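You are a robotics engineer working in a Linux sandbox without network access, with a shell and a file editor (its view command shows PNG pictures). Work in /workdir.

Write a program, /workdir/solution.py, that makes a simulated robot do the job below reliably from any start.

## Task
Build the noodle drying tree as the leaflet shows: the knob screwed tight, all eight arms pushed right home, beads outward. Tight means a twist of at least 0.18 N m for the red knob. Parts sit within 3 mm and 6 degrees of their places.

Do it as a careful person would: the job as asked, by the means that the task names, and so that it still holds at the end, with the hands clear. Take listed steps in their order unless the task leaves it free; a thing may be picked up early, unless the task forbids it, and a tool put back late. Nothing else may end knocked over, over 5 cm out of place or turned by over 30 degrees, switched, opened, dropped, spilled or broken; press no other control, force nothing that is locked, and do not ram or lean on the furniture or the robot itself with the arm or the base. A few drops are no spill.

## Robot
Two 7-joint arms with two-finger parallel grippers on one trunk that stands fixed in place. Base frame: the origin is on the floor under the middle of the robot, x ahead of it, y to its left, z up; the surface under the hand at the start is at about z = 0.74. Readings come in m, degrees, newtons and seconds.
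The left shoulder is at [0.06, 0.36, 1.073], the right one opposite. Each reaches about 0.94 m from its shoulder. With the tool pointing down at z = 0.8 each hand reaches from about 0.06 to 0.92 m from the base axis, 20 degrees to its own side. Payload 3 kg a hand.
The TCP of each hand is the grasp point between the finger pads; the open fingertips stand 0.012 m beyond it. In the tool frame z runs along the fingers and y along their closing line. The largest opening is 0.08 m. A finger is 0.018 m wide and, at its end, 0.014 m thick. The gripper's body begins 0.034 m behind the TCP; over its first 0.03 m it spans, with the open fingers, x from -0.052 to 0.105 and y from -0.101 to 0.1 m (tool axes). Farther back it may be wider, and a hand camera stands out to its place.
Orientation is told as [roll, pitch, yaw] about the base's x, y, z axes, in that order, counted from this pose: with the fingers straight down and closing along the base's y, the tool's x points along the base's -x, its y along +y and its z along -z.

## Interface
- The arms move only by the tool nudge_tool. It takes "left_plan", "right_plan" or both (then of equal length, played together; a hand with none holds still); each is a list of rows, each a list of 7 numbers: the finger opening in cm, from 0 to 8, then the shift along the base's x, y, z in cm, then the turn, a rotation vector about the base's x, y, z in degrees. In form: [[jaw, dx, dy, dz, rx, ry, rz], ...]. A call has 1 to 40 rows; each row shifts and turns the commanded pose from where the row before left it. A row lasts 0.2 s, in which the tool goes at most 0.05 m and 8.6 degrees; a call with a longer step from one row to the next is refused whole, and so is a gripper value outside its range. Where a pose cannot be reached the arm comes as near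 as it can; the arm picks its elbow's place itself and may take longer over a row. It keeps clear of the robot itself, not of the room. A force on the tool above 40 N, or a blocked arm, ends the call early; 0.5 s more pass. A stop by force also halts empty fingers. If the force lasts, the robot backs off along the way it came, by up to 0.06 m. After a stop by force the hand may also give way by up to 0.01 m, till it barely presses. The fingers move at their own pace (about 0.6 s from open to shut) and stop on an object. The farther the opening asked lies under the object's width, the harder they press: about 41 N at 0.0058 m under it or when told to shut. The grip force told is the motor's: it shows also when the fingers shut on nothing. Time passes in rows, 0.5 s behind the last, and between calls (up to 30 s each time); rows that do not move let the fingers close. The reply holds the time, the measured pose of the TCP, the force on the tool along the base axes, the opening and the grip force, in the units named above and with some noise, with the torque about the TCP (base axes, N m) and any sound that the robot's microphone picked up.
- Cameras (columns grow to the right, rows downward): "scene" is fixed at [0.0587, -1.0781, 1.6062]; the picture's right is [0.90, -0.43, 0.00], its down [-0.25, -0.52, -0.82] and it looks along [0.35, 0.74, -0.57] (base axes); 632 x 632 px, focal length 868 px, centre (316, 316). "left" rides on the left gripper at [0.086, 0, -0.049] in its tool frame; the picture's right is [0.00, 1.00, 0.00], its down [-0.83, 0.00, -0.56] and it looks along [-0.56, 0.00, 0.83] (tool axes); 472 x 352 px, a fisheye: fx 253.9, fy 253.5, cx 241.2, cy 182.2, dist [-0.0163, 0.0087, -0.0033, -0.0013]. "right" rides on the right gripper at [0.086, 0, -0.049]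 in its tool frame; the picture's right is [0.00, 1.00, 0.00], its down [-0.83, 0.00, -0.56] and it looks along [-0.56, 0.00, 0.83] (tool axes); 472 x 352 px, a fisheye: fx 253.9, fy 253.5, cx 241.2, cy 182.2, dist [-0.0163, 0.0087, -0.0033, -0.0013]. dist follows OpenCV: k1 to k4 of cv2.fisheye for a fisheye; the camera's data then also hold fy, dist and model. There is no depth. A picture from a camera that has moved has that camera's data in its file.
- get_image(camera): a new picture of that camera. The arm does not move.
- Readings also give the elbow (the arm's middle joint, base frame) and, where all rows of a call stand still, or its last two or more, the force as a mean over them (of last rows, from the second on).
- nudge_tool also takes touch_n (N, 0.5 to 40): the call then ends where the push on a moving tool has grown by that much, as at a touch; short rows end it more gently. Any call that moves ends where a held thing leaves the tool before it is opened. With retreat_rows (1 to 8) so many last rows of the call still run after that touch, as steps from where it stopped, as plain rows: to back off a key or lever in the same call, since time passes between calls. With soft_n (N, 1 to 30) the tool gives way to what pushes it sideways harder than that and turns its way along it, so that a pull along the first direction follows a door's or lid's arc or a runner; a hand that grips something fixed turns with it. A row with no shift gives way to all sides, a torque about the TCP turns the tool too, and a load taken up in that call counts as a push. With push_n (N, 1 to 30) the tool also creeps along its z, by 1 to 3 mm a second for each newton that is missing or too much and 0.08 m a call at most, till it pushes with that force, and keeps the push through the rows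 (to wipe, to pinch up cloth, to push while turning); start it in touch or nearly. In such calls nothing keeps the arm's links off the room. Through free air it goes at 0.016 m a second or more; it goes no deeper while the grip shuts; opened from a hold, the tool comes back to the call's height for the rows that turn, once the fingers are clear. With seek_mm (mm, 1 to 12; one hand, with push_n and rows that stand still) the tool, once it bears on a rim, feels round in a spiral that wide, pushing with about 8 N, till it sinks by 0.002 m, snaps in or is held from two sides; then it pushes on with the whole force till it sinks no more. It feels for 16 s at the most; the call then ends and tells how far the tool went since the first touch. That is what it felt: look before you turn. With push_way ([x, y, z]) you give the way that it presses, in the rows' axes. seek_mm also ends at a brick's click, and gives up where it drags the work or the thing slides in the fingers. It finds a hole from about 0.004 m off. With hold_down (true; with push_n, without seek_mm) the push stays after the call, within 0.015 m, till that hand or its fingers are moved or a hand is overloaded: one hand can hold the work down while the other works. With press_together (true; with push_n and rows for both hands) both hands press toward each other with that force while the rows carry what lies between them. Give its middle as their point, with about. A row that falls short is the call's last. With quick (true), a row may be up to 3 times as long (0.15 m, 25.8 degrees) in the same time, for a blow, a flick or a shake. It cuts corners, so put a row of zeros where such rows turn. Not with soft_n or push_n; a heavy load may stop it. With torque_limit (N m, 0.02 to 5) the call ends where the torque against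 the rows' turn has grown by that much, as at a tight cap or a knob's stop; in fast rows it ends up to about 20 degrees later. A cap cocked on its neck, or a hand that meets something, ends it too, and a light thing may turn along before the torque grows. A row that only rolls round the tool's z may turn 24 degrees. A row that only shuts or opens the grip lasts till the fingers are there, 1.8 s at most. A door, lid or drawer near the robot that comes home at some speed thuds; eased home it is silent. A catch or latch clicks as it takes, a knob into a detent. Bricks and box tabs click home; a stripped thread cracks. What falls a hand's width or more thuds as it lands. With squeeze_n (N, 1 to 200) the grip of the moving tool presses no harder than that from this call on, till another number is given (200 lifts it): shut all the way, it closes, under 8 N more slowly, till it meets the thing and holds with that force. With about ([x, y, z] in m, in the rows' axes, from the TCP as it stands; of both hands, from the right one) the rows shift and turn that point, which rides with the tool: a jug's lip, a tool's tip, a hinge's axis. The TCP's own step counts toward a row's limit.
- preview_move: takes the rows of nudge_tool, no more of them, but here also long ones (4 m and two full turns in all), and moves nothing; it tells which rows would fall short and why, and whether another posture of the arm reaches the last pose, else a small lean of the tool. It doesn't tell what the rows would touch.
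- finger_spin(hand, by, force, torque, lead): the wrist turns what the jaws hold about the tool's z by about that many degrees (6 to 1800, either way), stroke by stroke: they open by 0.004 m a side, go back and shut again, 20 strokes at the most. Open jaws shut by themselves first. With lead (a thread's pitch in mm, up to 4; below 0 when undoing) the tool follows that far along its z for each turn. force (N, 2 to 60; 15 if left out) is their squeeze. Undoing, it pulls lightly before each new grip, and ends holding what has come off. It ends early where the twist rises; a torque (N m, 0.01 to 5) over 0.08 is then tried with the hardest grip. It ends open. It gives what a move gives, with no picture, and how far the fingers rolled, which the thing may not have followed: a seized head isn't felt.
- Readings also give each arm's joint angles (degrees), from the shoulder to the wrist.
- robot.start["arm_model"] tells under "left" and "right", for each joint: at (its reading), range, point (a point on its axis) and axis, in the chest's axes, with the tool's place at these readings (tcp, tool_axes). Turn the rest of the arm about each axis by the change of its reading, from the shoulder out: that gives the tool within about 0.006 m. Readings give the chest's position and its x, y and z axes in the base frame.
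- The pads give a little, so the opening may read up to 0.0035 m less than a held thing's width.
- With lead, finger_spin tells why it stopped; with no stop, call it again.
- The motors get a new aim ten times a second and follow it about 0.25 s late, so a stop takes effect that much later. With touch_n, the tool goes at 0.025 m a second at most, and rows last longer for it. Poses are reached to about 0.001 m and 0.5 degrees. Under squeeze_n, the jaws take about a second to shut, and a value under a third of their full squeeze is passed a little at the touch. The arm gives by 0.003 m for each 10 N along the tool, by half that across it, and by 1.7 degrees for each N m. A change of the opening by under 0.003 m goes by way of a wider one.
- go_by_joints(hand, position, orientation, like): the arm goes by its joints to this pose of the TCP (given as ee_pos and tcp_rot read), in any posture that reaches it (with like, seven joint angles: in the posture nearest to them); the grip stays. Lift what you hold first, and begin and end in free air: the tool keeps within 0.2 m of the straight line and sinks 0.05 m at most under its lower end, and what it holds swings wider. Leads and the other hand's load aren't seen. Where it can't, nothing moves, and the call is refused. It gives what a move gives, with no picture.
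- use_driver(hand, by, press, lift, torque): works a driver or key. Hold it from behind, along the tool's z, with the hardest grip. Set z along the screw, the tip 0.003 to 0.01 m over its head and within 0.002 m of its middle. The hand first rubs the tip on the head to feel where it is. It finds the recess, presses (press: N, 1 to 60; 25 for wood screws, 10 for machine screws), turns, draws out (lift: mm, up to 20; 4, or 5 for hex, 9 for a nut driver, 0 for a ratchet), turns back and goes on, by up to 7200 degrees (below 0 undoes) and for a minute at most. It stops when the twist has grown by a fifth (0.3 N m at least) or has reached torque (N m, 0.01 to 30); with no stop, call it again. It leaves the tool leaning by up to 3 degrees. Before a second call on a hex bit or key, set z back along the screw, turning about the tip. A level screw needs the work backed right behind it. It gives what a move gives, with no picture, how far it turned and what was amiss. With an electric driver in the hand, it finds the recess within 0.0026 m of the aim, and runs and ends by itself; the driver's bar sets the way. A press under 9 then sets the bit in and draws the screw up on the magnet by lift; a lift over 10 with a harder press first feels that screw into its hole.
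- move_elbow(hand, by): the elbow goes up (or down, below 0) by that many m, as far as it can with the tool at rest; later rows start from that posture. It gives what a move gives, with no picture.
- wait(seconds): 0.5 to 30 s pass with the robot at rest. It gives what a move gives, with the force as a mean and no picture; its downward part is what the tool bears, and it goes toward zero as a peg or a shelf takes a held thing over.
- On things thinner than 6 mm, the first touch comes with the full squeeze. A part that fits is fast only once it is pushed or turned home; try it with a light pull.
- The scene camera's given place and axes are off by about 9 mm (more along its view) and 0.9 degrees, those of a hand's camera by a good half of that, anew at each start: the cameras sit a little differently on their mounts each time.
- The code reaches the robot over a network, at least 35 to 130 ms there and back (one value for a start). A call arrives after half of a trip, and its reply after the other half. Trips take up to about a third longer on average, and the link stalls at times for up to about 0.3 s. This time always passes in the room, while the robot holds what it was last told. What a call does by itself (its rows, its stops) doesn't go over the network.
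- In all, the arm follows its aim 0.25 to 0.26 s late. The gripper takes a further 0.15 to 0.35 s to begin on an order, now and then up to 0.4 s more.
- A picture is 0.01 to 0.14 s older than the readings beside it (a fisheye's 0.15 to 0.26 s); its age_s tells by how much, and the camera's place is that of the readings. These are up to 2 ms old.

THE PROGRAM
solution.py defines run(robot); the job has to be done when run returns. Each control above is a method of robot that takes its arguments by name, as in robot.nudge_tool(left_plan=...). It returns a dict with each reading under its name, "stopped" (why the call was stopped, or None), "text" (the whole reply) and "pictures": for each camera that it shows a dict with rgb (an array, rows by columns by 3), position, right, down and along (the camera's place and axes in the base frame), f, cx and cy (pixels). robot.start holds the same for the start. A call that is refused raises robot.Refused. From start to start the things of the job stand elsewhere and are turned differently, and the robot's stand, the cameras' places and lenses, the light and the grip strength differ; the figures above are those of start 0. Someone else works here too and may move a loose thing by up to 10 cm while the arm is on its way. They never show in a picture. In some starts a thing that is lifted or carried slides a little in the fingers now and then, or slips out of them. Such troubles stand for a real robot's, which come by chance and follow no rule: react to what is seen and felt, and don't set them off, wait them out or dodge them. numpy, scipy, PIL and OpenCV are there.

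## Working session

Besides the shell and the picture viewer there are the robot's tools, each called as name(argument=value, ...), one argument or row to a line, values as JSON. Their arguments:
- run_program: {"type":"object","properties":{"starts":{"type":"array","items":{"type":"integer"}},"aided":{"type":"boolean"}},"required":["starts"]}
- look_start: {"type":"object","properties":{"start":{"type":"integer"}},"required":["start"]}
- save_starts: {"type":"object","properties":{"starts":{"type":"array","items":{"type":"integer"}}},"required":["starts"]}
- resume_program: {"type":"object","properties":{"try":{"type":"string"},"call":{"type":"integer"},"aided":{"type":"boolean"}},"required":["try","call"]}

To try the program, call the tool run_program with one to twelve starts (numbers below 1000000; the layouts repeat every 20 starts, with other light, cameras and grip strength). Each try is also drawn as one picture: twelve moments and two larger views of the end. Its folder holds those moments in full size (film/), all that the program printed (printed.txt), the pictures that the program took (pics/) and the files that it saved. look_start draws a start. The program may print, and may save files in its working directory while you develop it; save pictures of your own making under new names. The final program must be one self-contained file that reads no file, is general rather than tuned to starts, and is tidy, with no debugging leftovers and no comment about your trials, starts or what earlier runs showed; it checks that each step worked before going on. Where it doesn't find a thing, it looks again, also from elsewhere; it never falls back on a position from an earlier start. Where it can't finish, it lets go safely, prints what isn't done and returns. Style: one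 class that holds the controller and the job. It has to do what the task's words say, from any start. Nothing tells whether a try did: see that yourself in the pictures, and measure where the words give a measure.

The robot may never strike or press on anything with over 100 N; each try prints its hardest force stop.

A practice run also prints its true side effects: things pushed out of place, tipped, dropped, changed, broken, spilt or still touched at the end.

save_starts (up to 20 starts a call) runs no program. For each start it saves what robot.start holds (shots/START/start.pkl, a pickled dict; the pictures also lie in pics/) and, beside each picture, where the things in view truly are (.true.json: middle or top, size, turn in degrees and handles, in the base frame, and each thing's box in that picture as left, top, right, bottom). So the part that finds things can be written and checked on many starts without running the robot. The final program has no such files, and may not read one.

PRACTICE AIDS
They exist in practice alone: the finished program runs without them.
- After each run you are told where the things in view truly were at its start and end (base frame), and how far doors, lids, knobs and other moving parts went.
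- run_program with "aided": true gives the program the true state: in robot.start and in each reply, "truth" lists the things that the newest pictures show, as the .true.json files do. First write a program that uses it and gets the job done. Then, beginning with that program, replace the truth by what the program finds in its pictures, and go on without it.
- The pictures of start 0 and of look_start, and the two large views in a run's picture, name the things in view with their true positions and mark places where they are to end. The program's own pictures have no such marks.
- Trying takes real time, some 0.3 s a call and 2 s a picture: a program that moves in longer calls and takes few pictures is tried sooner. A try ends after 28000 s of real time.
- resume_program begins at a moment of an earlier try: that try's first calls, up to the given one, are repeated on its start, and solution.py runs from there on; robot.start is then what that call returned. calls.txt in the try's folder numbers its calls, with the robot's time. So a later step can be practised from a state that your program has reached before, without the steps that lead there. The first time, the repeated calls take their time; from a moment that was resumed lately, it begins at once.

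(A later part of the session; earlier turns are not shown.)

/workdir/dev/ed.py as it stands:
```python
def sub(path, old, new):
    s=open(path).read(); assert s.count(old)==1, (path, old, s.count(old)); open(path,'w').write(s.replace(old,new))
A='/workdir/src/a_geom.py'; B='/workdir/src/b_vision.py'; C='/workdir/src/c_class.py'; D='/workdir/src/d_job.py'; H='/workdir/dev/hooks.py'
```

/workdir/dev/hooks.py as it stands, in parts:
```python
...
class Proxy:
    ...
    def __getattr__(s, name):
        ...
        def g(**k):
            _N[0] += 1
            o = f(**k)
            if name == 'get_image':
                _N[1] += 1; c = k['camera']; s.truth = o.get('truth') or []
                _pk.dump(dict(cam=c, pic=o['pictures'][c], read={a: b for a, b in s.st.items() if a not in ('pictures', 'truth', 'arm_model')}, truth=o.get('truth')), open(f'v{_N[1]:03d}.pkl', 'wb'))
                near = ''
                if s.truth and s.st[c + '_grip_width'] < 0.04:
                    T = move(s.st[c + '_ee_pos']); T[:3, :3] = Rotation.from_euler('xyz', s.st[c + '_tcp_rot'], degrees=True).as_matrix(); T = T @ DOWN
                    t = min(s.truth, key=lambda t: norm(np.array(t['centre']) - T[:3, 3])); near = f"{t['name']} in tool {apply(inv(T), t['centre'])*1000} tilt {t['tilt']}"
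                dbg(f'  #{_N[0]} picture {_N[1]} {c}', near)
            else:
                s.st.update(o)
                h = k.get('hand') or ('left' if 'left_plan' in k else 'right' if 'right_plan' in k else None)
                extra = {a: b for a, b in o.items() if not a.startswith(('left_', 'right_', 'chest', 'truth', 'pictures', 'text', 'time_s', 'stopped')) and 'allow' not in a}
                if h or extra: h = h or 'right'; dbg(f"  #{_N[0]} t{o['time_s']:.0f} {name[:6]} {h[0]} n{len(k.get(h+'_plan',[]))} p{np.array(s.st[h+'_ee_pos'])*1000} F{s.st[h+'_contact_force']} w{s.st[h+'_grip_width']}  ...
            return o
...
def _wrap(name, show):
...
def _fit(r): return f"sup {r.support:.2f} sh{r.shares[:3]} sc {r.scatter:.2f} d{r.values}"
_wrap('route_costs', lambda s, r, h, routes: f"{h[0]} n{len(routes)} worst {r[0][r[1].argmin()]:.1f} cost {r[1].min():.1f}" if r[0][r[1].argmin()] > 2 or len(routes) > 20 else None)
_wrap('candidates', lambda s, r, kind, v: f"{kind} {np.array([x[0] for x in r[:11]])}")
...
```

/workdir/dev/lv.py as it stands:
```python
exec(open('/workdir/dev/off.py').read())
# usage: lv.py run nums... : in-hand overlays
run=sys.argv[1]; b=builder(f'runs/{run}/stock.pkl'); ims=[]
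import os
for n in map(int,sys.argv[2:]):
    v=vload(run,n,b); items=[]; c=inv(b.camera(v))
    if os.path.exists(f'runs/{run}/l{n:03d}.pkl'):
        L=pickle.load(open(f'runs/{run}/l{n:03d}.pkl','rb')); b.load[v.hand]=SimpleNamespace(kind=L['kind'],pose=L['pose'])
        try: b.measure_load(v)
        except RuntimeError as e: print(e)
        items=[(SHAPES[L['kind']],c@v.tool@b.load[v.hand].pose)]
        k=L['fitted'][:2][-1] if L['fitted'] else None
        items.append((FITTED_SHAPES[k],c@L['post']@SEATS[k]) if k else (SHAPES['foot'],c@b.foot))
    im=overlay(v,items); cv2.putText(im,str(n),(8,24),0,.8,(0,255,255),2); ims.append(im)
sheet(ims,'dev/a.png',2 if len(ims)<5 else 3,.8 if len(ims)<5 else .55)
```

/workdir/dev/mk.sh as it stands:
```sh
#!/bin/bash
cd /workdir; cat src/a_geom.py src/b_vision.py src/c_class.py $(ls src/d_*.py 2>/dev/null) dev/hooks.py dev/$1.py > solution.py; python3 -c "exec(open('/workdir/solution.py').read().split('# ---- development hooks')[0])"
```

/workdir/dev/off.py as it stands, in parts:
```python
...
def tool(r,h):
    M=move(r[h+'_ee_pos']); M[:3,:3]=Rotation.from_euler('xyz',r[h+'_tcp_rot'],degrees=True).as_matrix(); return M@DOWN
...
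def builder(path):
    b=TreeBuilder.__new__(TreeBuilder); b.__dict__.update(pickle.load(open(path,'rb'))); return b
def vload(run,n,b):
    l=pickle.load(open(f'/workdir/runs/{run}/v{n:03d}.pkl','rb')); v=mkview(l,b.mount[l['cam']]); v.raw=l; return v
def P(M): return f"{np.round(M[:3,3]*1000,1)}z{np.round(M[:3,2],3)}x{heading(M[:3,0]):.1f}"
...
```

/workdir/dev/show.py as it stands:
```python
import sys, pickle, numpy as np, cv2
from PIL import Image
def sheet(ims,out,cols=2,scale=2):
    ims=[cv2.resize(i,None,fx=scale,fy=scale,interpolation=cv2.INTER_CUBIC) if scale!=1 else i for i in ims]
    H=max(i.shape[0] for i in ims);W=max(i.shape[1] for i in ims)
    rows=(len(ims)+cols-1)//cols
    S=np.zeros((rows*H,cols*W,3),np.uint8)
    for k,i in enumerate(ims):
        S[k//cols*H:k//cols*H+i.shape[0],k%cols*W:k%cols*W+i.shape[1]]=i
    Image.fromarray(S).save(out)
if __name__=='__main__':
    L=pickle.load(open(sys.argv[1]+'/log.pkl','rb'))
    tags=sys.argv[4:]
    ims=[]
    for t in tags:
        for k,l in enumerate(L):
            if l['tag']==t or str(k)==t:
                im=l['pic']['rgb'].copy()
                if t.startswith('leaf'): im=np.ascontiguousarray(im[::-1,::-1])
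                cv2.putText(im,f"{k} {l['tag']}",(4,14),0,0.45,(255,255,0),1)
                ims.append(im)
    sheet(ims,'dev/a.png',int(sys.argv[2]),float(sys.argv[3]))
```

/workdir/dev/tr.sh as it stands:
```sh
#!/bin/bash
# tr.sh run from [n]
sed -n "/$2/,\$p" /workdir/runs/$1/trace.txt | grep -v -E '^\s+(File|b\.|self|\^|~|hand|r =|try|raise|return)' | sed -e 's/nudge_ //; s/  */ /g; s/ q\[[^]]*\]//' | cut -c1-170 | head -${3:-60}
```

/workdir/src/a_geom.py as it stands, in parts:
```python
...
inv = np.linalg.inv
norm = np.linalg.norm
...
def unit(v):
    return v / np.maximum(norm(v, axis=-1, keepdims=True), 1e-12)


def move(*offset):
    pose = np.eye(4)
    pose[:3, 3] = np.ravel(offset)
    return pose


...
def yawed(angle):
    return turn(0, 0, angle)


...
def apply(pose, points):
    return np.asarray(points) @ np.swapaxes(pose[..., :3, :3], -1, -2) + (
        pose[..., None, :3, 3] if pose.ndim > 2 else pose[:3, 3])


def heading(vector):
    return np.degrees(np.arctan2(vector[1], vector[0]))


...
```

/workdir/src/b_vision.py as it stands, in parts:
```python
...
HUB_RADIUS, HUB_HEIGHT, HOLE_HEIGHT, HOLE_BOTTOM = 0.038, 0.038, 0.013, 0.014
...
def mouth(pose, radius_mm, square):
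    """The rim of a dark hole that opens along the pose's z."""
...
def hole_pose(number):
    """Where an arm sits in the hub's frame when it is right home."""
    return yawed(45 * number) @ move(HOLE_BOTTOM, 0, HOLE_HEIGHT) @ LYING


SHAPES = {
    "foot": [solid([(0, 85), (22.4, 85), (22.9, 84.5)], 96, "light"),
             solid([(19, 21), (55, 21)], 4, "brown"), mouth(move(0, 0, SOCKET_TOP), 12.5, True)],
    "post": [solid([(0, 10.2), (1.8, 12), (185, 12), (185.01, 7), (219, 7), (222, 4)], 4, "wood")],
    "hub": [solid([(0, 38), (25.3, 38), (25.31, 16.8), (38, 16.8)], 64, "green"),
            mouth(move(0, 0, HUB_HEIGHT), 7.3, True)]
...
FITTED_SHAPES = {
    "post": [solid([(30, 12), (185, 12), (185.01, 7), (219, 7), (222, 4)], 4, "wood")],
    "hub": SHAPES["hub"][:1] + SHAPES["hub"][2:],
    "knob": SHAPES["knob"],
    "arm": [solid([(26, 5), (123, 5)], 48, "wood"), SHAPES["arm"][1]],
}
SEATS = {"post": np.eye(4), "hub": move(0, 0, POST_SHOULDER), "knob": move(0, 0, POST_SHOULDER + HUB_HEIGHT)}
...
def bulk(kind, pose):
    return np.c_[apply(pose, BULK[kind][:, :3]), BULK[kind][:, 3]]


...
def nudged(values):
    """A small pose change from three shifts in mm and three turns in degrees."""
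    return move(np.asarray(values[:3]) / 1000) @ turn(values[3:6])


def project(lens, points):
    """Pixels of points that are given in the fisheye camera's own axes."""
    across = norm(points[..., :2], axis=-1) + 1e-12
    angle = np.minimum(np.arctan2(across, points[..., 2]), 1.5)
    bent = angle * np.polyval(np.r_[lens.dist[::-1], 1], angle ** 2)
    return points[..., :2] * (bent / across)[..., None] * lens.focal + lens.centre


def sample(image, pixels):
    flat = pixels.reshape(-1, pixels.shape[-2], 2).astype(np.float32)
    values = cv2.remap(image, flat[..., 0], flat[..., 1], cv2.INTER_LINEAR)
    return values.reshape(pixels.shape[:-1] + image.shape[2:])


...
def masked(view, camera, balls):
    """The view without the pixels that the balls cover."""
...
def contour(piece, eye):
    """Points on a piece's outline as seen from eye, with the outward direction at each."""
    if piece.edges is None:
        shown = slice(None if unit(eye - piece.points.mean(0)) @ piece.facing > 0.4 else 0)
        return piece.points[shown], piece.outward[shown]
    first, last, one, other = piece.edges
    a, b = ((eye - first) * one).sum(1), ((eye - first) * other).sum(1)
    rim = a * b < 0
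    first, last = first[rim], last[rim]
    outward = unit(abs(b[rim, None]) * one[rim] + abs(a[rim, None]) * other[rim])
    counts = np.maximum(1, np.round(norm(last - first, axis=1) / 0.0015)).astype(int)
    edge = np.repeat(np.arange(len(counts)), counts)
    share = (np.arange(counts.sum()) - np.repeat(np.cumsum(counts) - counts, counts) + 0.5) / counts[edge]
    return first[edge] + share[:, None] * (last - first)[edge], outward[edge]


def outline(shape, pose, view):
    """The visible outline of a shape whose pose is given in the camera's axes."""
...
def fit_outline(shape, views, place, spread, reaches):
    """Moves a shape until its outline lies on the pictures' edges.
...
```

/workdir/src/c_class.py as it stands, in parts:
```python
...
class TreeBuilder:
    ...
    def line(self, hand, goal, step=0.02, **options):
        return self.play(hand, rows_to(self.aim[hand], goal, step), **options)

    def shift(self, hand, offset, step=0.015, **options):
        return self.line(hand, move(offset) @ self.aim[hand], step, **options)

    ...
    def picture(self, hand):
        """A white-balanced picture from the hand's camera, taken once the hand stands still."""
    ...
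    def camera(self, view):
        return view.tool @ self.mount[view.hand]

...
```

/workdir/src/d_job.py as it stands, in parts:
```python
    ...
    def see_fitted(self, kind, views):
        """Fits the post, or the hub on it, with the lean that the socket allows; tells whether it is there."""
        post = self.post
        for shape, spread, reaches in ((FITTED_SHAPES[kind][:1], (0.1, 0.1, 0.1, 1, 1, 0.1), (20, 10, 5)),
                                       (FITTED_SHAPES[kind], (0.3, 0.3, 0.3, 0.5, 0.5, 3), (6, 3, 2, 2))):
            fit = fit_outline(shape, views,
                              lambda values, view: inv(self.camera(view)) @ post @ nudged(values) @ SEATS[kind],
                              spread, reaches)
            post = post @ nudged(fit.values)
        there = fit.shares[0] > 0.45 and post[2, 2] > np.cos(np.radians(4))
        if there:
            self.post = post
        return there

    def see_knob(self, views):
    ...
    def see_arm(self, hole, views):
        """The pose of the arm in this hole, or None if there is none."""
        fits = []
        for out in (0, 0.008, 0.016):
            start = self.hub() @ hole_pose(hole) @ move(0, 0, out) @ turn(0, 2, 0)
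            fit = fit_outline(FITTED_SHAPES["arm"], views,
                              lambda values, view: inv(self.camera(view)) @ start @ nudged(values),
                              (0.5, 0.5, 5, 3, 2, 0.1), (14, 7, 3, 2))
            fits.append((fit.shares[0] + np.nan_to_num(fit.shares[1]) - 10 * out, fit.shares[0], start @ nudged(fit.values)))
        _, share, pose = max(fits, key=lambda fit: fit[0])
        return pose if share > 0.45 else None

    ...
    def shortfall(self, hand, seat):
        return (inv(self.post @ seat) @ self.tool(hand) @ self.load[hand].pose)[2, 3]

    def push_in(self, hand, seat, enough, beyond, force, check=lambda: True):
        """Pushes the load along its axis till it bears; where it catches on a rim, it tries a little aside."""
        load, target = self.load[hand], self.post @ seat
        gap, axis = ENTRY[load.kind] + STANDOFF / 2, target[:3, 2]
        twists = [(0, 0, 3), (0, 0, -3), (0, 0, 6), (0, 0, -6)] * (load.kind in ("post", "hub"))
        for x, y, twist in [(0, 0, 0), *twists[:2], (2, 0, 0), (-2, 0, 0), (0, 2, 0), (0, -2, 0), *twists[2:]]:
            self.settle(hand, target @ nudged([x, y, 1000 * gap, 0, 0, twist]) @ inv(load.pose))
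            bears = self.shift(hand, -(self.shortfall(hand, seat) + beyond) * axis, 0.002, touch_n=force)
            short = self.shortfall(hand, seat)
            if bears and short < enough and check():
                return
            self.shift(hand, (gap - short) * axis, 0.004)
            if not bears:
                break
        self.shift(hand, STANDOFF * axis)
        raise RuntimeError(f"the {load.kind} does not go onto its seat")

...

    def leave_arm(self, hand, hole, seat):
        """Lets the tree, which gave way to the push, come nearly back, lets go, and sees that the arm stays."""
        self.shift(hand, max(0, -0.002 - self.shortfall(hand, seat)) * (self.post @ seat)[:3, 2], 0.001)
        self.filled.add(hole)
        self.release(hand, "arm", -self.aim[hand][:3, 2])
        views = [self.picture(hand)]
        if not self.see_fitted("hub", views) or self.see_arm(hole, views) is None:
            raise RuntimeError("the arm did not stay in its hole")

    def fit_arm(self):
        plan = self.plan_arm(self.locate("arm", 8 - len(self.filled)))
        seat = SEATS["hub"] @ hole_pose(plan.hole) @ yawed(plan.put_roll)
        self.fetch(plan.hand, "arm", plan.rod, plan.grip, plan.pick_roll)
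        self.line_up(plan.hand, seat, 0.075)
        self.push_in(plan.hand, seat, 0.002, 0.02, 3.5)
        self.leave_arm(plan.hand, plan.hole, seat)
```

```bash
cd /workdir; dev/tr.sh 020_start0 'plan_arm' 400 | grep -v -E "touch_n': [56]\} $|n2 p|n4 p|n6 p|n7 p|^ #[0-9]+ picture [0-9]+ [a-z]+ $" | sed 's/ ([0-9.]*s)//' | cut -c1-165 | head -120
```

```text
plan_arm right hole 0 rod 0 grip [0] rolls 0 0 cost 0.0
route_costs r n2 worst 44.0 cost 29.3
 #1 t516 r n31 p[ 347.9 -259.4 826.1] F[-0.3, 0.7, 0.6] w0.0221 
 #3 picture 1 right drying arm in tool [-10.84 -0.64 63.29] tilt 90
refine arm sup 0.94 sh[0.93 0.94] sc 0.25 d[ 0.26 0.09 0.03 0. -0. 0.13] [ 275.9 -294.6 762.6]z[0.9 0.44 0. ]x23.8
route_costs r n1 worst 81.0 cost 83.6
 #10 t532 r n21 p[ 666.3 -51.3 1041.2] F[-0.3, 0.2, -0.1] w0.009 
 #12 picture 2 right drying arm in tool [11.01 -0.3 8.31] tilt 90
measure_load arm n1 first sup 0.92 sh[0.92 nan] sc 0.21 change [ 0.34 -0.06 0.2 ][-0.06 -0.27 0.16]
see_fitted hub True sup 0.94 sh[0.94 nan nan] sc 0.31 d[-0. -0. -0. 0.01 -0.03 -0.33] hub [530.3 -43.5 949.7]z[-0. -0. 1.]x-4.1
 #15 picture 3 right drying arm in tool [11.38 -0.34 8.77] tilt 90
measure_load arm n1 first sup 0.99 sh[0.99 nan] sc 0.14 change [-0.34 -0.07 -0.04][ 0.02 -0.55 -0.06]
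see_fitted hub True sup 0.96 sh[0.96 nan nan] sc 0.21 d[ 0. 0. 0.02 -0. -0. -0.08] hub [530.5 -43.4 949.7]z[-0. -0. 1.]x-4.2
shortfall 31.3
 #18 t545 r n27 p[621.3 -51.1 967.3] F[2.1, -0.6, -1.7] w0.009 {'touch_n': 3.5} row 21 (right hand): touch 
shortfall -5.2
shortfall -5.2
 #19 t547 r n5 p[623.9 -50.7 966.7] F[-0.2, 0.7, 0.1] w0.009 
 #23 picture 4 right drying arm in tool [ 6.8 0.33 59.49] tilt 92
see_fitted hub True sup 0.93 sh[0.93 nan nan] sc 0.35 d[ 0. 0. -0.04 0. -0. 0.6 ] hub [530.7 -43.1 949.6]z[-0. 0. 1.]x-3.6
see_arm 0 rel [-0.09 -0.63 -1.73] [0.75 1.29]
fit_arm DONE arm 1 call 23
plan_arm left hole 1 rod 0 grip [0] rolls 0 0 cost 0.0
 #24 t563 r n16 p[ 360.4 -498.5 1140.7] F[1.0, -0.2, 0.2] w0.0218 
route_costs l n1 worst 34.1 cost 24.2
 #25 t570 l n29 p[ 331.2 -222.7 826.7] F[0.2, 0.2, -0.4] w0.022 
 #27 picture 5 left drying arm in tool [-10.17 -1.93 64.2 ] tilt 90
refine arm sup 0.92 sh[0.93 0.86] sc 0.34 d[ 0.96 -1.17 0.03 0. -0. 0.14] [ 259. -260.2 762.6]z[0.9 0.44 0. ]x28.4
route_costs l n1 worst 282.1 cost 291.7
 #32 t585 l n27 p[ 629.3 46. 1043.8] F[1.1, -0.2, 0.7] w0.009 
 #34 picture 6 left drying arm in tool [10.41 0.15 7.02] tilt 90
measure_load arm n1 first sup 0.99 sh[0.99 nan] sc 0.15 change [ 0.24 -0.08 -0.73][-0.05 0.59 0.13]
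see_fitted hub True sup 0.83 sh[0.83 nan nan] sc 0.47 d[-0. -0. -0.01 -0. -0.01 0.04] hub [530.4 -43.4 949.6]z[-0. -0. 1.]x-3.5
 #37 picture 7 left drying arm in tool [9.54 0.48 7.14] tilt 89
measure_load arm n1 first sup 0.99 sh[0.99 nan] sc 0.18 change [ 0.02 -0.05 -0.45][-0. -0.67 0.01]
see_fitted hub True sup 0.71 sh[0.71 nan nan] sc 0.44 d[-0. -0. 0.01 0. 0.02 0.26] hub [530.6 -43.8 949.6]z[-0. -0. 1.]x-3.3
shortfall 30.4
 #40 t598 l n27 p[597.2 16.4 966.8] F[0.9, -0.3, 1.4] w0.009 {'touch_n': 3.5} row 21 (left hand): touch 
shortfall -4.6
shortfall -4.6
 #45 picture 8 left drying arm in tool [ 5.8 -0.6 57.78] tilt 92
see_fitted hub True sup 0.74 sh[0.74 nan nan] sc 0.46 d[ 0.01 0. -0.02 -0. 0.03 0.02] hub [531. -43.5 949.6]z[ 0. -0. 1.]x-3.3
see_arm 1 rel [-0.1 -0.18 -1.98] [0.66 1.19]
fit_arm DONE arm 2 call 45
plan_arm left hole 2 rod 0 grip [0] rolls 0 0 cost 0.0
route_costs l n1 worst 183.5 cost 182.0
 #46 t617 l n27 p[ 366.5 -294.6 825.4] F[0.2, 0.1, -0.1] w0.0222 
 #48 picture 9 left drying arm in tool [-9.32 1.15 63.13] tilt 90
refine arm sup 0.90 sh[0.93 0.74] sc 0.33 d[ 0.21 -0.52 0.04 0. -0. 0.18] [ 292.6 -329.6 762.6]z[0.9 0.44 0. ]x22.9
route_costs l n2 worst 158.2 cost 143.2
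 #55 t634 l n22 p[ 536.4 89.6 1041.8] F[-0.6, -0.7, 0.0] w0.0089 
 #57 picture 10 left drying arm in tool [10.52 0.03 7.68] tilt 90
measure_load arm n1 first sup 1.00 sh[ 1. nan] sc 0.11 change [ 0.24 -0.21 -0.56][-0.09 0.21 0.25]
see_fitted hub True sup 0.84 sh[0.84 nan nan] sc 0.38 d[ 0. 0. -0. -0.01 0.01 0. ] hub [530.7 -43.7 949.6]z[-0. -0. 1.]x-3.3
 #60 picture 11 left drying arm in tool [9.65 0.47 7.79] tilt 90
measure_load arm n1 first sup 0.99 sh[0.99 nan] sc 0.12 change [ 0.09 -0.02 -0.24][-0.01 -0.73 0.02]
see_fitted hub True sup 0.61 sh[0.61 nan nan] sc 0.65 d[-0. 0. -0. -0.01 -0. 0.02] hub [530.6 -43.8 949.6]z[-0. -0. 1.]x-3.2
shortfall 31.5
 #62 t646 l n27 p[536.1 49.9 966.7] F[0.6, -0.1, 2.1] w0.0089 {'touch_n': 3.5} row 19 (left hand): touch 
shortfall -1.3
shortfall -1.3
 #67 picture 12 left drying arm in tool [ 7.46 -2.04 58.63] tilt 93
see_fitted hub True sup 0.76 sh[0.76 nan nan] sc 0.55 d[ 0. 0.01 0.01 -0.02 0.02 -0.06] hub [530.6 -43.7 949.6]z[-0. -0. 1.]x-3.3
see_arm 2 rel [-0.13 -0.51 -2.36] [0.44 0.58]
fit_arm DONE arm 3 call 67
plan_arm right hole 7 rod 4 grip [0] rolls 0 0 cost 0.0
 #68 t660 l n15 p[ 359.8 501.2 1138.2] F[0.3, 0.0, -0.7] w0.0221 
route_costs r n1 worst 50.4 cost 53.5
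 #69 t666 r n27 p[330. 59.1 828. ] F[-0.1, -0.1, 0.0] w0.0218 
 #71 picture 13 right drying arm in tool [-10.09 -2. 65.55] tilt 90
refine arm sup 0.93 sh[0.93 0.94] sc 0.16 d[ 0.3 0.18 0. -0. -0. -0.16] [252.6 87.2 762.5]z[ 0.93 -0.37 0. ]x-18.8
route_costs r n1 worst 241.6 cost 231.0
 #78 t682 r n20 p[ 620.3 -143.7 1039.9] F[0.4, 0.0, 0.7] w0.009 
 #80 picture 14 right drying arm in tool [9.35 0.31 6.68] tilt 90
measure_load arm n1 first sup 0.94 sh[0.94 nan] sc 0.09 change [-0. -0.1 -0.29][ 0.02 -0.3 -0.05]
see_fitted hub True sup 0.83 sh[0.83 nan nan] sc 0.49 d[ 0. -0. -0. 0.01 0.02 0.27] hub [531. -43. 949.6]z[0. 0. 1.]x-3.0
 #83 picture 15 right drying arm in tool [ 9.33 -0.11 6.67] tilt 90
measure_load arm n1 first sup 1.00 sh[ 1. nan] sc 0.10 change [ 0.16 0.03 -0.2 ][ 0.01 -0.69 -0.02]
see_fitted hub True sup 0.84 sh[0.84 nan nan] sc 0.39 d[-0. 0. 0.01 0.01 -0.01 0.22] hub [530.7 -43.1 949.6]z[-0. 0. 1.]x-2.8
shortfall 30.9
 #85 t694 r n27 p[ 592.5 -111.5 966.6] F[0.9, -2.1, 0.1] w0.009 {'touch_n': 3.5} row 19 (right hand): touch 
shortfall -1.8
shortfall -1.8
 #90 picture 16 right drying arm in tool [-0.93 -0.08 58.27] tilt 94
see_fitted hub True sup 0.88 sh[0.88 nan nan] sc 0.40 d[-0. -0. 0.01 0.01 0.01 0.34] hub [534.6 -43.8 949.6]z[ 0.02 -0. 1. ]x-2.5
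see_arm 7 rel [-0.12 -0.94 -1.24] [0.85 0.36]
fit_arm DONE arm 4 call 90
plan_arm left hole 5 rod 1 grip [0] rolls 0 0 cost 0.0
 #91 t706 r n14 p[ 358.9 -499. 1139.1] F[-0.8, -0.2, -0.4] w0.0219 
route_costs l n1 worst 38.3 cost 26.9
 #92 t711 l n19 p[370.1 165.5 825.8] F[0.3, 0.4, -0.3] w0.0221 
 #94 picture 17 left drying arm in tool [-9.82 0.38 63.27] tilt 90
refine arm sup 0.93 sh[0.93 0.89] sc 0.22 d[-0.12 -0.03 0. 0. 0. -0.07] [294.5 194.9 762.5]z[ 0.93 -0.36 0. ]x-20.8
route_costs l n2 worst 72.1 cost 53.8
 #102 t729 l n27 p[ 436.7 -133.4 1043.8] F[-0.5, 1.1, -1.0] w0.0088 
 #104 picture 18 left drying arm in tool [ 9.97 -0.39 7.59] tilt 89
measure_load arm n1 first sup 0.82 sh[0.82 nan] sc 0.22 change [ 0.21 -0.04 -0.5 ][ 0.01 0.3 -0.02]
see_fitted hub True sup 0.92 sh[0.92 nan nan] sc 0.26 d[ 0. -0. 0. 0.01 -0.01 -0.36] hub [534.8 -43.9 949.6]z[ 0.02 -0. 1. ]x-2.8
 #107 picture 19 left drying arm in tool [10.06 0.38 7.16] tilt 89
measure_load arm n1 first sup 0.91 sh[0.91 nan] sc 0.16 change [-0.28 0.06 -0.7 ][ 0.02 -0.12 -0.06]
see_fitted hub True sup 0.94 sh[0.94 nan nan] sc 0.39 d[ 0. 0. 0.01 -0.01 0.01 0.16] hub [534.8 -44. 949.6]z[ 0.02 -0. 1. ]x-2.7
shortfall 31.0
 #110 t740 l n27 p[ 450.5 -120.5 967.9] F[-2.3, -0.9, 0.4] w0.0088 {'touch_n': 3.5} row 8 (left hand): touch 
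shortfall 19.6
shortfall 31.4
 #114 t746 l n27 p[ 449.4 -122.8 965.3] F[-1.0, -0.6, 0.7] w0.0088 {'touch_n': 3.5} row 7 (left hand): touch 
shortfall 21.9
shortfall 31.0
 #118 t751 l n27 p[ 451.1 -119.3 969.8] F[-0.6, 0.8, 0.0] w0.0088 {'touch_n': 3.5} row 10 (left hand): touch 
shortfall 18.3
 #119 t753 l n5 p[ 442.4 -128.7 970.3] F[-0.2, -0.3, -0.1] w0.0088 
shortfall 31.6
 #123 t758 l n27 p[ 450.8 -123.2 966.8] F[0.3, 0.0, -0.4] w0.0088 {'touch_n': 3.5} row 7 (left hand): touch 
shortfall 21.1
shortfall 30.5
 #127 t763 l n27 p[ 450. -118.6 968.3] F[-0.8, 1.1, -0.2] w0.0088 {'touch_n': 3.5} row 9 (left hand): touch 
shortfall 18.7
 #128 t765 l n5 p[ 441.4 -127.9 967.2] F[-0.7, 0.2, 0.6] w0.0088 
!! fit_arm RuntimeError('the arm does not go onto its seat')
Traceback (most recent call last):
```

```bash
cd /workdir; python3 dev/lv.py 020_start0 3 11 18 19
```

```text
(no output)
```

View /workdir/dev/a.png

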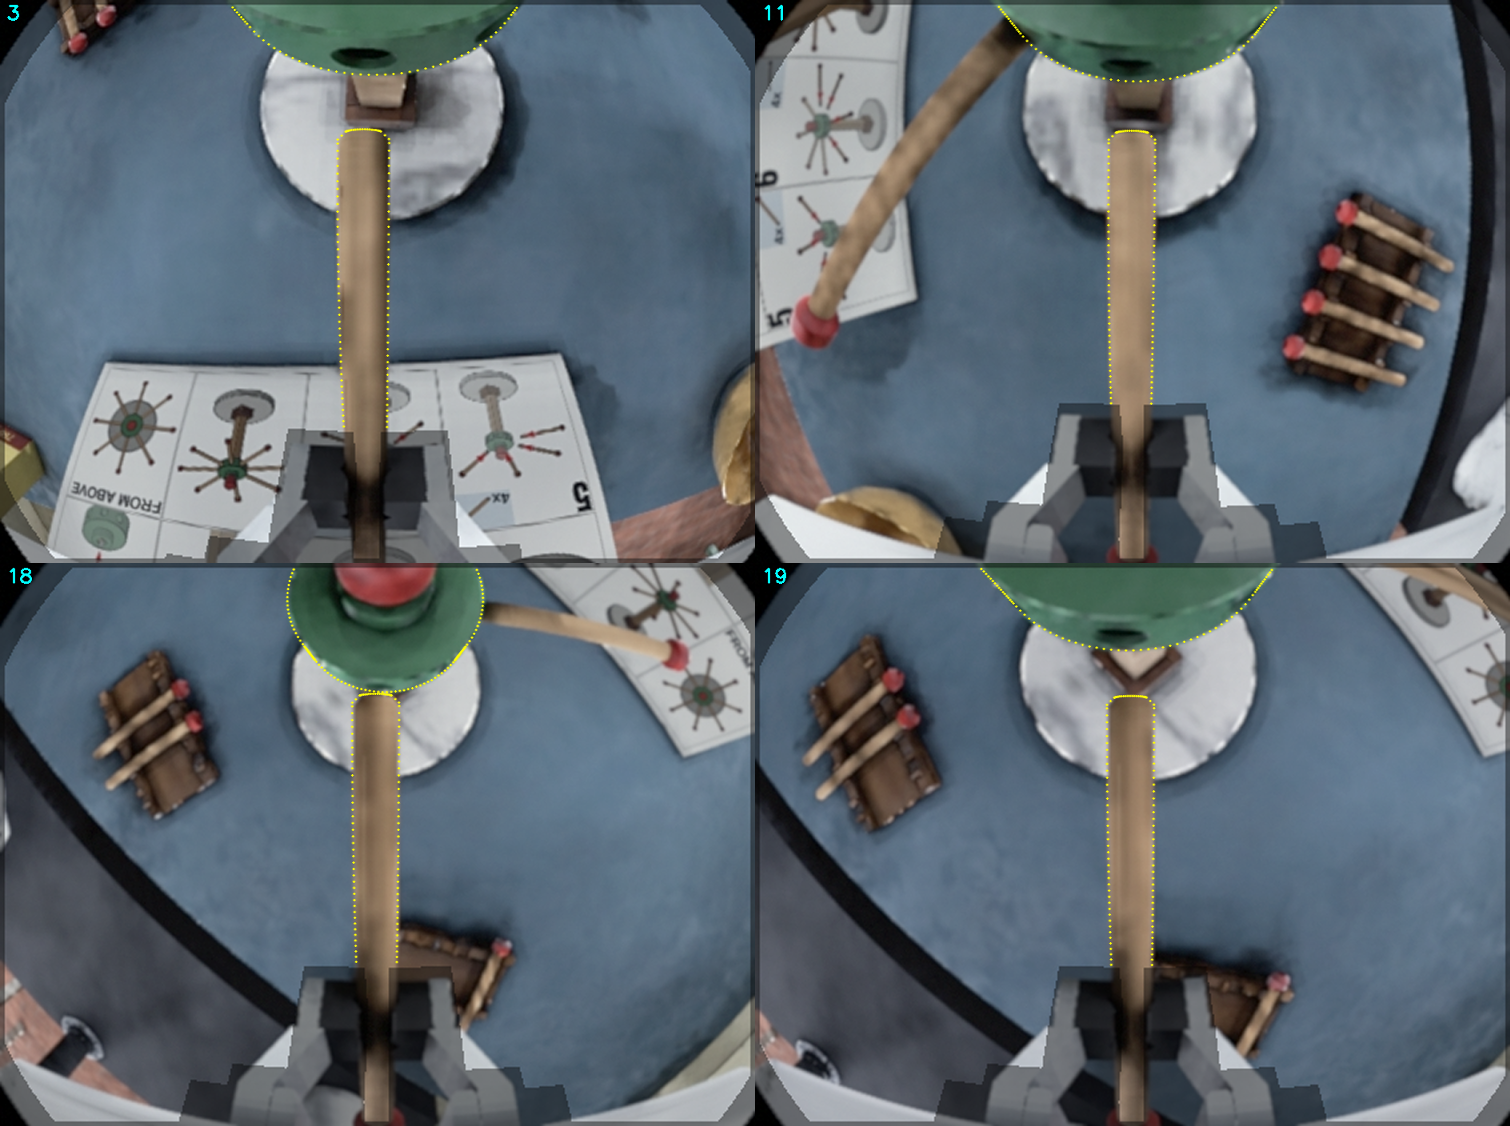

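```bash
cd /workdir; sed -i 's/@ piece.facing > 0.4 else 0/@ piece.facing > 0.17 else 0/' src/b_vision.py; cat > dev/h2.py <<'E'
exec(open('/workdir/dev/off.py').read())
run='020_start0'; b=builder(f'runs/{run}/stock.pkl')
for r,dz,dep in ((6.8,0,.0236),(6.2,0,.0236),(5.8,0,.0236),(5.4,0,.0236),(5.4,0,.023),(5.8,0,.023)):
    sh=SHAPES['hub'][:1]+[mouth(hole_pose(k) @ move(dz, 0, dep), r, False) for k in range(8)]
    out=[]
    for n in (3,7,11,15,19):
        v=vload(run,n,b); L=pickle.load(open(f'runs/{run}/l{n:03d}.pkl','rb')); post=L['post']
        post=post@yawed(-6-heading(post[:3,0]))
        fit=fit_outline(sh,[v],lambda x,view: inv(b.camera(view))@post@nudged(x)@SEATS['hub'],(0.3, 0.3, 0.3, 0.5, 0.5, 3), (6, 3, 2, 2))
        out.append(f"{heading((post@nudged(fit.values))[:3,0]):.1f}/{np.nanmax(np.r_[0,fit.shares[1:]]):.2f}")
    print(r,dep,out)
ims=[]
sh=SHAPES['hub'][:1]+[mouth(hole_pose(k) @ move(0, 0, .0236), 5.8, False) for k in range(8)]
for n in (3,7,11,15,19):
    v=vload(run,n,b); L=pickle.load(open(f'runs/{run}/l{n:03d}.pkl','rb')); post=L['post']; post=post@yawed(-6-heading(post[:3,0]))
    print(n,[(t['centre'],t['yaw']) for t in v.raw['truth'] if t['name']=='green hub'])
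    im=(255*(np.clip(v.rgb,0,255)/255)**.6).astype(np.uint8)[5:65,185:285]; im=cv2.resize(im,None,fx=5,fy=5,interpolation=cv2.INTER_CUBIC)
    for q in outline(sh,inv(b.camera(v))@post@SEATS['hub'],v)[1]: cv2.circle(im,tuple(np.round(((q-[185,5]+.5)*5-.5)).astype(int).tolist()),1,(255,255,0),-1)
    ims.append(im)
sheet(ims,'dev/a.png',3,1)
E
python3 dev/h2.py
```

```text
6.8 0.0236 ['-5.8/0.38', '-4.7/0.31', '-7.4/0.19', '-4.8/0.19', '-7.2/0.25']
6.2 0.0236 ['-6.7/0.38', '-5.5/0.31', '-6.5/0.19', '-5.5/0.31', '-6.4/0.25']
5.8 0.0236 ['-6.4/0.38', '-6.0/0.19', '-6.2/0.25', '-5.1/0.44', '-6.1/0.38']
5.4 0.0236 ['-5.9/0.38', '-5.2/0.31', '-6.6/0.25', '-5.9/0.38', '-5.4/0.44']
5.4 0.023 ['-6.4/0.19', '-6.6/0.19', '-6.4/0.44', '-3.9/0.25', '-5.9/0.19']
5.8 0.023 ['-7.0/0.19', '-6.1/0.12', '-6.7/0.44', '-2.1/0.25', '-5.1/0.19']
3 [([0.531, -0.043, 0.969], 83.0)]
7 [([0.531, -0.043, 0.969], 84.0)]
11 [([0.531, -0.043, 0.969], 84.0)]
15 [([0.531, -0.043, 0.969], 84.0)]
19 [([0.535, -0.044, 0.969], 84.0)]
```

View /workdir/dev/a.png

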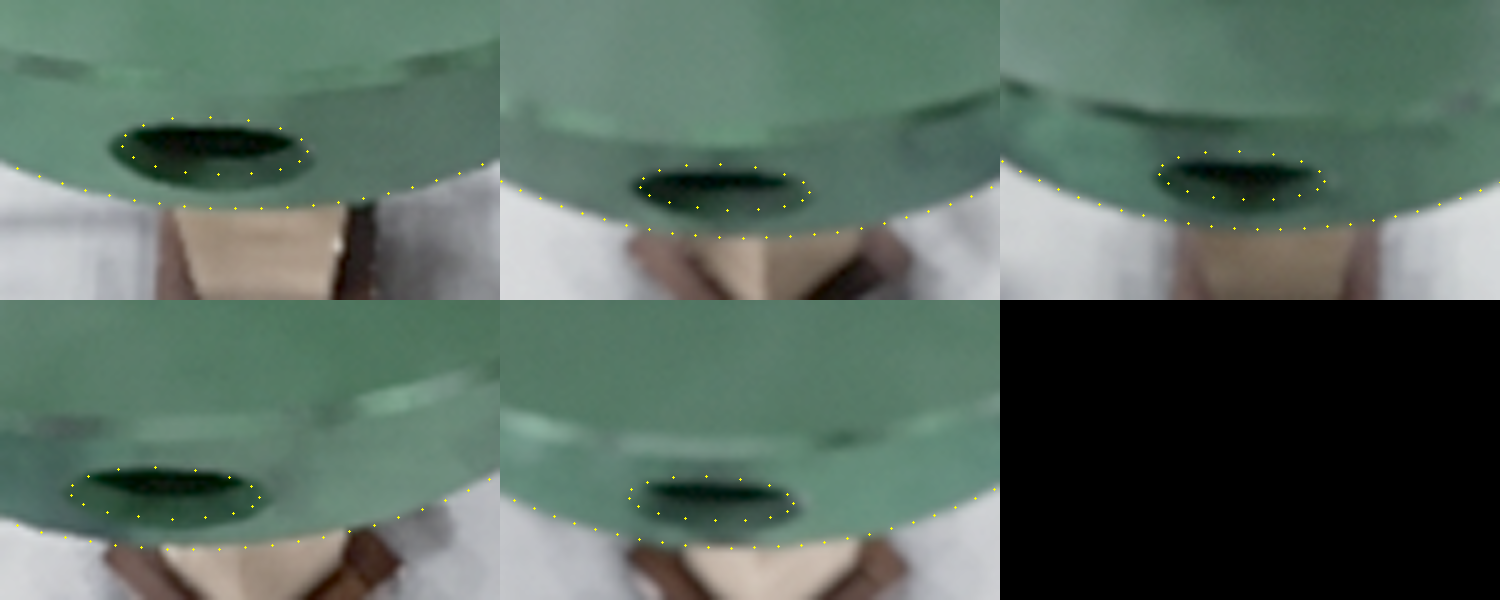

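```bash
cd /workdir; sed -i 's/@ piece.facing > 0.17 else 0/@ piece.facing > 0.4 else 0/' src/b_vision.py; python3 - <<'E'
exec(open('/workdir/dev/ed.py').read())
sub(B,'''    "hub": SHAPES["hub"][:1] + SHAPES["hub"][2:],
''','''    "hub": SHAPES["hub"][:1],
''')
open(B,'a').write('''

def bore_offset(view, hub, hole):
    """How many degrees round the hub a hole's black bore lies from its expected place, times a weight; and the weight."""
    angles, heights = np.meshgrid(np.arange(-17, 17.1, 0.5), HOLE_HEIGHT + np.arange(-0.005, 0.0061, 0.001))
    radius, pose = HUB_RADIUS - 0.0012, hub @ yawed(45 * hole)
    wall = np.stack([radius * np.cos(np.radians(angles)), radius * np.sin(np.radians(angles)), heights], -1)
    eye = unit(inv(pose)[:3, 3] - [HUB_RADIUS, 0, HOLE_HEIGHT])
    pixels = project(view.lens, apply(pose, wall))
    if eye[0] < max(0.12, 1.3 * abs(eye[1])) or sample(view.clear, pixels).min() < 0.99:
        return np.zeros(2)
    shade = sample(view.rgb[..., 1], pixels)
    dark = np.maximum(0, 0.5 - shade / np.percentile(shade, 75))
    return np.array([(dark * angles).mean(), dark.mean()])
''')
sub(D,'''        for shape, spread, reaches in ((FITTED_SHAPES[kind][:1], (0.1, 0.1, 0.1, 1, 1, 0.1), (20, 10, 5)),
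                                       (FITTED_SHAPES[kind], (0.3, 0.3, 0.3, 0.5, 0.5, 3), (6, 3, 2, 2))):
            fit = fit_outline(shape, views,
                              lambda values, view: inv(self.camera(view)) @ post @ nudged(values) @ SEATS[kind],
                              spread, reaches)
            post = post @ nudged(fit.values)
        there = fit.shares[0] > 0.45 and post[2, 2] > np.cos(np.radians(4))
        if there:
            self.post = post
        return there
''','''        fit = fit_outline(FITTED_SHAPES[kind], views,
                          lambda values, view: inv(self.camera(view)) @ self.post @ nudged(values) @ SEATS[kind],
                          (0.2, 0.2, 0.15, 1, 1, 3 if kind == "post" else 0.01), (22, 12, 6, 3, 2))
        post = self.post @ nudged(fit.values)
        if fit.support < 0.4 or post[2, 2] < np.cos(np.radians(4)):
            return False
        if kind == "hub":
            turned, weight = sum((bore_offset(view, inv(self.camera(view)) @ post @ SEATS["hub"], hole)
                                  for view in views for hole in range(8) if hole not in self.filled), np.zeros(2))
            post = post @ yawed(turned / (weight + 0.003))
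        self.post = post
        return True
''')
sub(D,'''        post = self.post
        fit = fit_outline(FITTED''','''        fit = fit_outline(FITTED''')
sub(D,'''    def leave_arm(self, hand, hole, seat):
        """Lets the tree, which gave way to the push, come nearly back, lets go, and sees that the arm stays."""
        self.shift(hand, max(0, -0.002 - self.shortfall(hand, seat)) * (self.post @ seat)[:3, 2], 0.001)
        self.filled.add(hole)
''','''    def press_home(self, hand, hole, seat):
        """Presses an arm that is in its hole right home and lets go. The tree leans away under the push, so the
        depth is checked by sight, and the hand lets the tree come nearly back before it opens."""
        self.filled.add(hole)
        at_rest = self.post
        for force in (4.5, 5.5, None):
            if not self.see_fitted("hub", [self.picture(hand)]):
                break
            short = self.shortfall(hand, seat)
            if short < 0.001 or not force:
                break
            self.line(hand, self.post @ seat @ move(0, 0, short) @ inv(self.load[hand].pose))
            self.shift(hand, -(short + 0.01) * (self.post @ seat)[:3, 2], 0.001, touch_n=force)
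        self.post = at_rest
        self.shift(hand, max(0, -0.002 - self.shortfall(hand, seat)) * (self.post @ seat)[:3, 2], 0.001)
''')
sub(D,'''        self.push_in(plan.hand, seat, 0.002, 0.02, 3.5)
        self.leave_arm(plan.hand, plan.hole, seat)
''','''        self.push_in(plan.hand, seat, 0.01, 0.02, 3.5)
        self.press_home(plan.hand, plan.hole, seat)
''')
sub(D,'''axis, 0.002, touch_n=force)
''','''axis, 0.0013, touch_n=force)
''')
sub(H,'''_wrap('route_costs', lambda s, r, h, routes: f"{h[0]} n{len(routes)} worst {r[0][r[1].argmin()]:.1f} cost {r[1].min():.1f}" if r[0][r[1].argmin()] > 2 or len(routes) > 20 else None)''',
'''_wrap('route_costs', lambda s, r, h, routes: f"{h[0]} n{len(routes)} worst {r[0][r[1].argmin()]:.1f} cost {r[1].min():.1f}" if len(routes) > 3 and (r[0][r[1].argmin()] > 2 or len(routes) > 20) else None)''')
sub(H,'''tilt {t['tilt']}"
''','''tilt {t['tilt']}"
                hub = [t for t in s.truth if t['name'] == 'green hub' and t['centre'][2] > .95]
                if hub: near += f" TRUE hub {np.array(hub[0]['centre'][:2])*1000} {hub[0]['yaw']} " + ' '.join(f"{round((heading(np.subtract(t['centre'],hub[0]['centre'])) + 6) / 45) % 8}:{norm(np.subtract(t['centre'], hub[0]['centre'])[:2])*1000-83:.1f}/{t['tilt']-90}" for t in s.truth if t['name'] == 'drying arm' and .95 < t['centre'][2] < .975)
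''')
E
cat > dev/h2.py <<'E'
exec(open('/workdir/dev/off.py').read())
run='020_start0'; b=builder(f'runs/{run}/stock.pkl')
for n in (2,3,6,7,10,11,14,15,18,19):
    v=vload(run,n,b); L=pickle.load(open(f'runs/{run}/l{n:03d}.pkl','rb')); b.post=L['post']; b.filled=L['filled']
    v=masked(v,b.camera(v),bulk('arm',v.tool@L['pose']))
    w=[(h,bore_offset(v,inv(b.camera(v))@b.hub(),h)[1].round(3).item()) for h in range(8)]
    print(n,b.see_fitted('hub',[v]),P(b.hub()),[x for x in w if x[1]])
for run,ns in (('019_start0',(4,5)),('017_start0',(35,36))):
    b=builder(f'runs/020_start0/stock.pkl'); vs=[vload(run,n,b) for n in ns]; print(b.see_fitted('hub',vs),P(b.hub()),[[bore_offset(v,inv(b.camera(v))@b.hub(),h).round(3).tolist() for h in range(8) if bore_offset(v,inv(b.camera(v))@b.hub(),h)[1]] for v in vs])
E
python3 dev/h2.py; dev/mk.sh r3
```

```text
2 True [530.5 -43.6 949.7]z[-0. -0.  1.]x-3.8 []
3 True [530.5 -43.4 949.7]z[-0. -0.  1.]x-7.1 [(0, 0.102)]
6 True [530.4 -43.4 949.6]z[-0. -0.  1.]x-3.6 []
7 True [530.6 -43.8 949.6]z[-0. -0.  1.]x-7.0 [(1, 0.075)]
10 True [530.7 -43.8 949.6]z[-0. -0.  1.]x-3.3 []
11 True [530.7 -43.9 949.6]z[-0. -0.  1.]x-6.5 [(2, 0.074)]
14 True [531.  -43.1 949.6]z[0. 0. 1.]x-3.3 []
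15 True [530.7 -43.1 949.6]z[-0.  0.  1.]x-5.5 [(7, 0.076)]
18 True [534.8 -43.8 949.6]z[ 0.02 -0.    1.  ]x-2.5 []
19 True [534.8 -44.  949.6]z[ 0.02 -0.    1.  ]x-6.2 [(5, 0.075)]
True [530.2 -43.3 949.7]z[-0. -0.  1.]x-9.0 [[[-0.09, 0.082], [0.049, 0.079]], [[0.042, 0.072], [0.045, 0.051]]]
True [530.8 -43.4 949.7]z[-0. -0.  1.]x-3.4 [[[-0.004, 0.067]], [[0.006, 0.055]]]
```

resume_program(
  try="019_start0",
  call=184,
  aided=true,
)

```text
start 0: the program ran to its end; ended at 952 s after 224 calls; force stops 0; side effects: none; picture: runs/021_start0/film.png
truly, at the start (base frame, m): marble foot middle [0.531, -0.043, 0.767], turned 174.0 degrees; square post middle [0.568, 0.242, 0.752], turned 84.0 degrees; green hub middle [0.52, -0.394, 0.759], turned 91.0 degrees; drying arm middle [0.359, 0.17, 0.763], turned -111.0 degrees; drying arm middle [0.344, 0.133, 0.763], turned -111.0 degrees; drying arm middle [0.331, 0.097, 0.763], turned -111.0 degrees; drying arm middle [0.317, 0.062, 0.763], turned -111.0 degrees; drying arm middle [0.32, -0.229, 0.763], turned -64.0 degrees; drying arm middle [0.338, -0.265, 0.763], turned -64.0 degrees; drying arm middle [0.354, -0.299, 0.763], turned -64.0 degrees; drying arm middle [0.37, -0.331, 0.763], turned -64.0 degrees; red knob middle [0.644, -0.41, 0.757], turned -47.0 degrees; notched rest middle [0.343, 0.114, 0.751], turned -111.0 degrees; notched rest middle [0.351, -0.278, 0.751], turned -64.0 degrees; leaflet middle [0.827, -0.114, 0.873], turned -91.0 degrees
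truly, at the end (base frame, m): marble foot middle [0.531, -0.043, 0.767], turned 174.0 degrees; square post middle [0.531, -0.043, 0.88], turned -96.0 degrees; green hub middle [0.531, -0.043, 0.969], turned 84.0 degrees; drying arm middle [0.465, -0.095, 0.961], turned 129.0 degrees; drying arm middle [0.477, 0.021, 0.961], turned 39.0 degrees; drying arm middle [0.523, -0.126, 0.961], turned 175.0 degrees; drying arm middle [0.584, -0.107, 0.961], turned -140.0 degrees; drying arm middle [0.595, 0.009, 0.961], turned -51.0 degrees; drying arm middle [0.613, -0.053, 0.961], turned -98.0 degrees; drying arm middle [0.54, 0.039, 0.961], turned -7.0 degrees; drying arm middle [0.448, -0.036, 0.961], turned 86.0 degrees; red knob middle [0.531, -0.043, 1.005], turned -74.0 degrees; leaflet middle [0.827, -0.114, 0.873], turned -91.0 degrees
```

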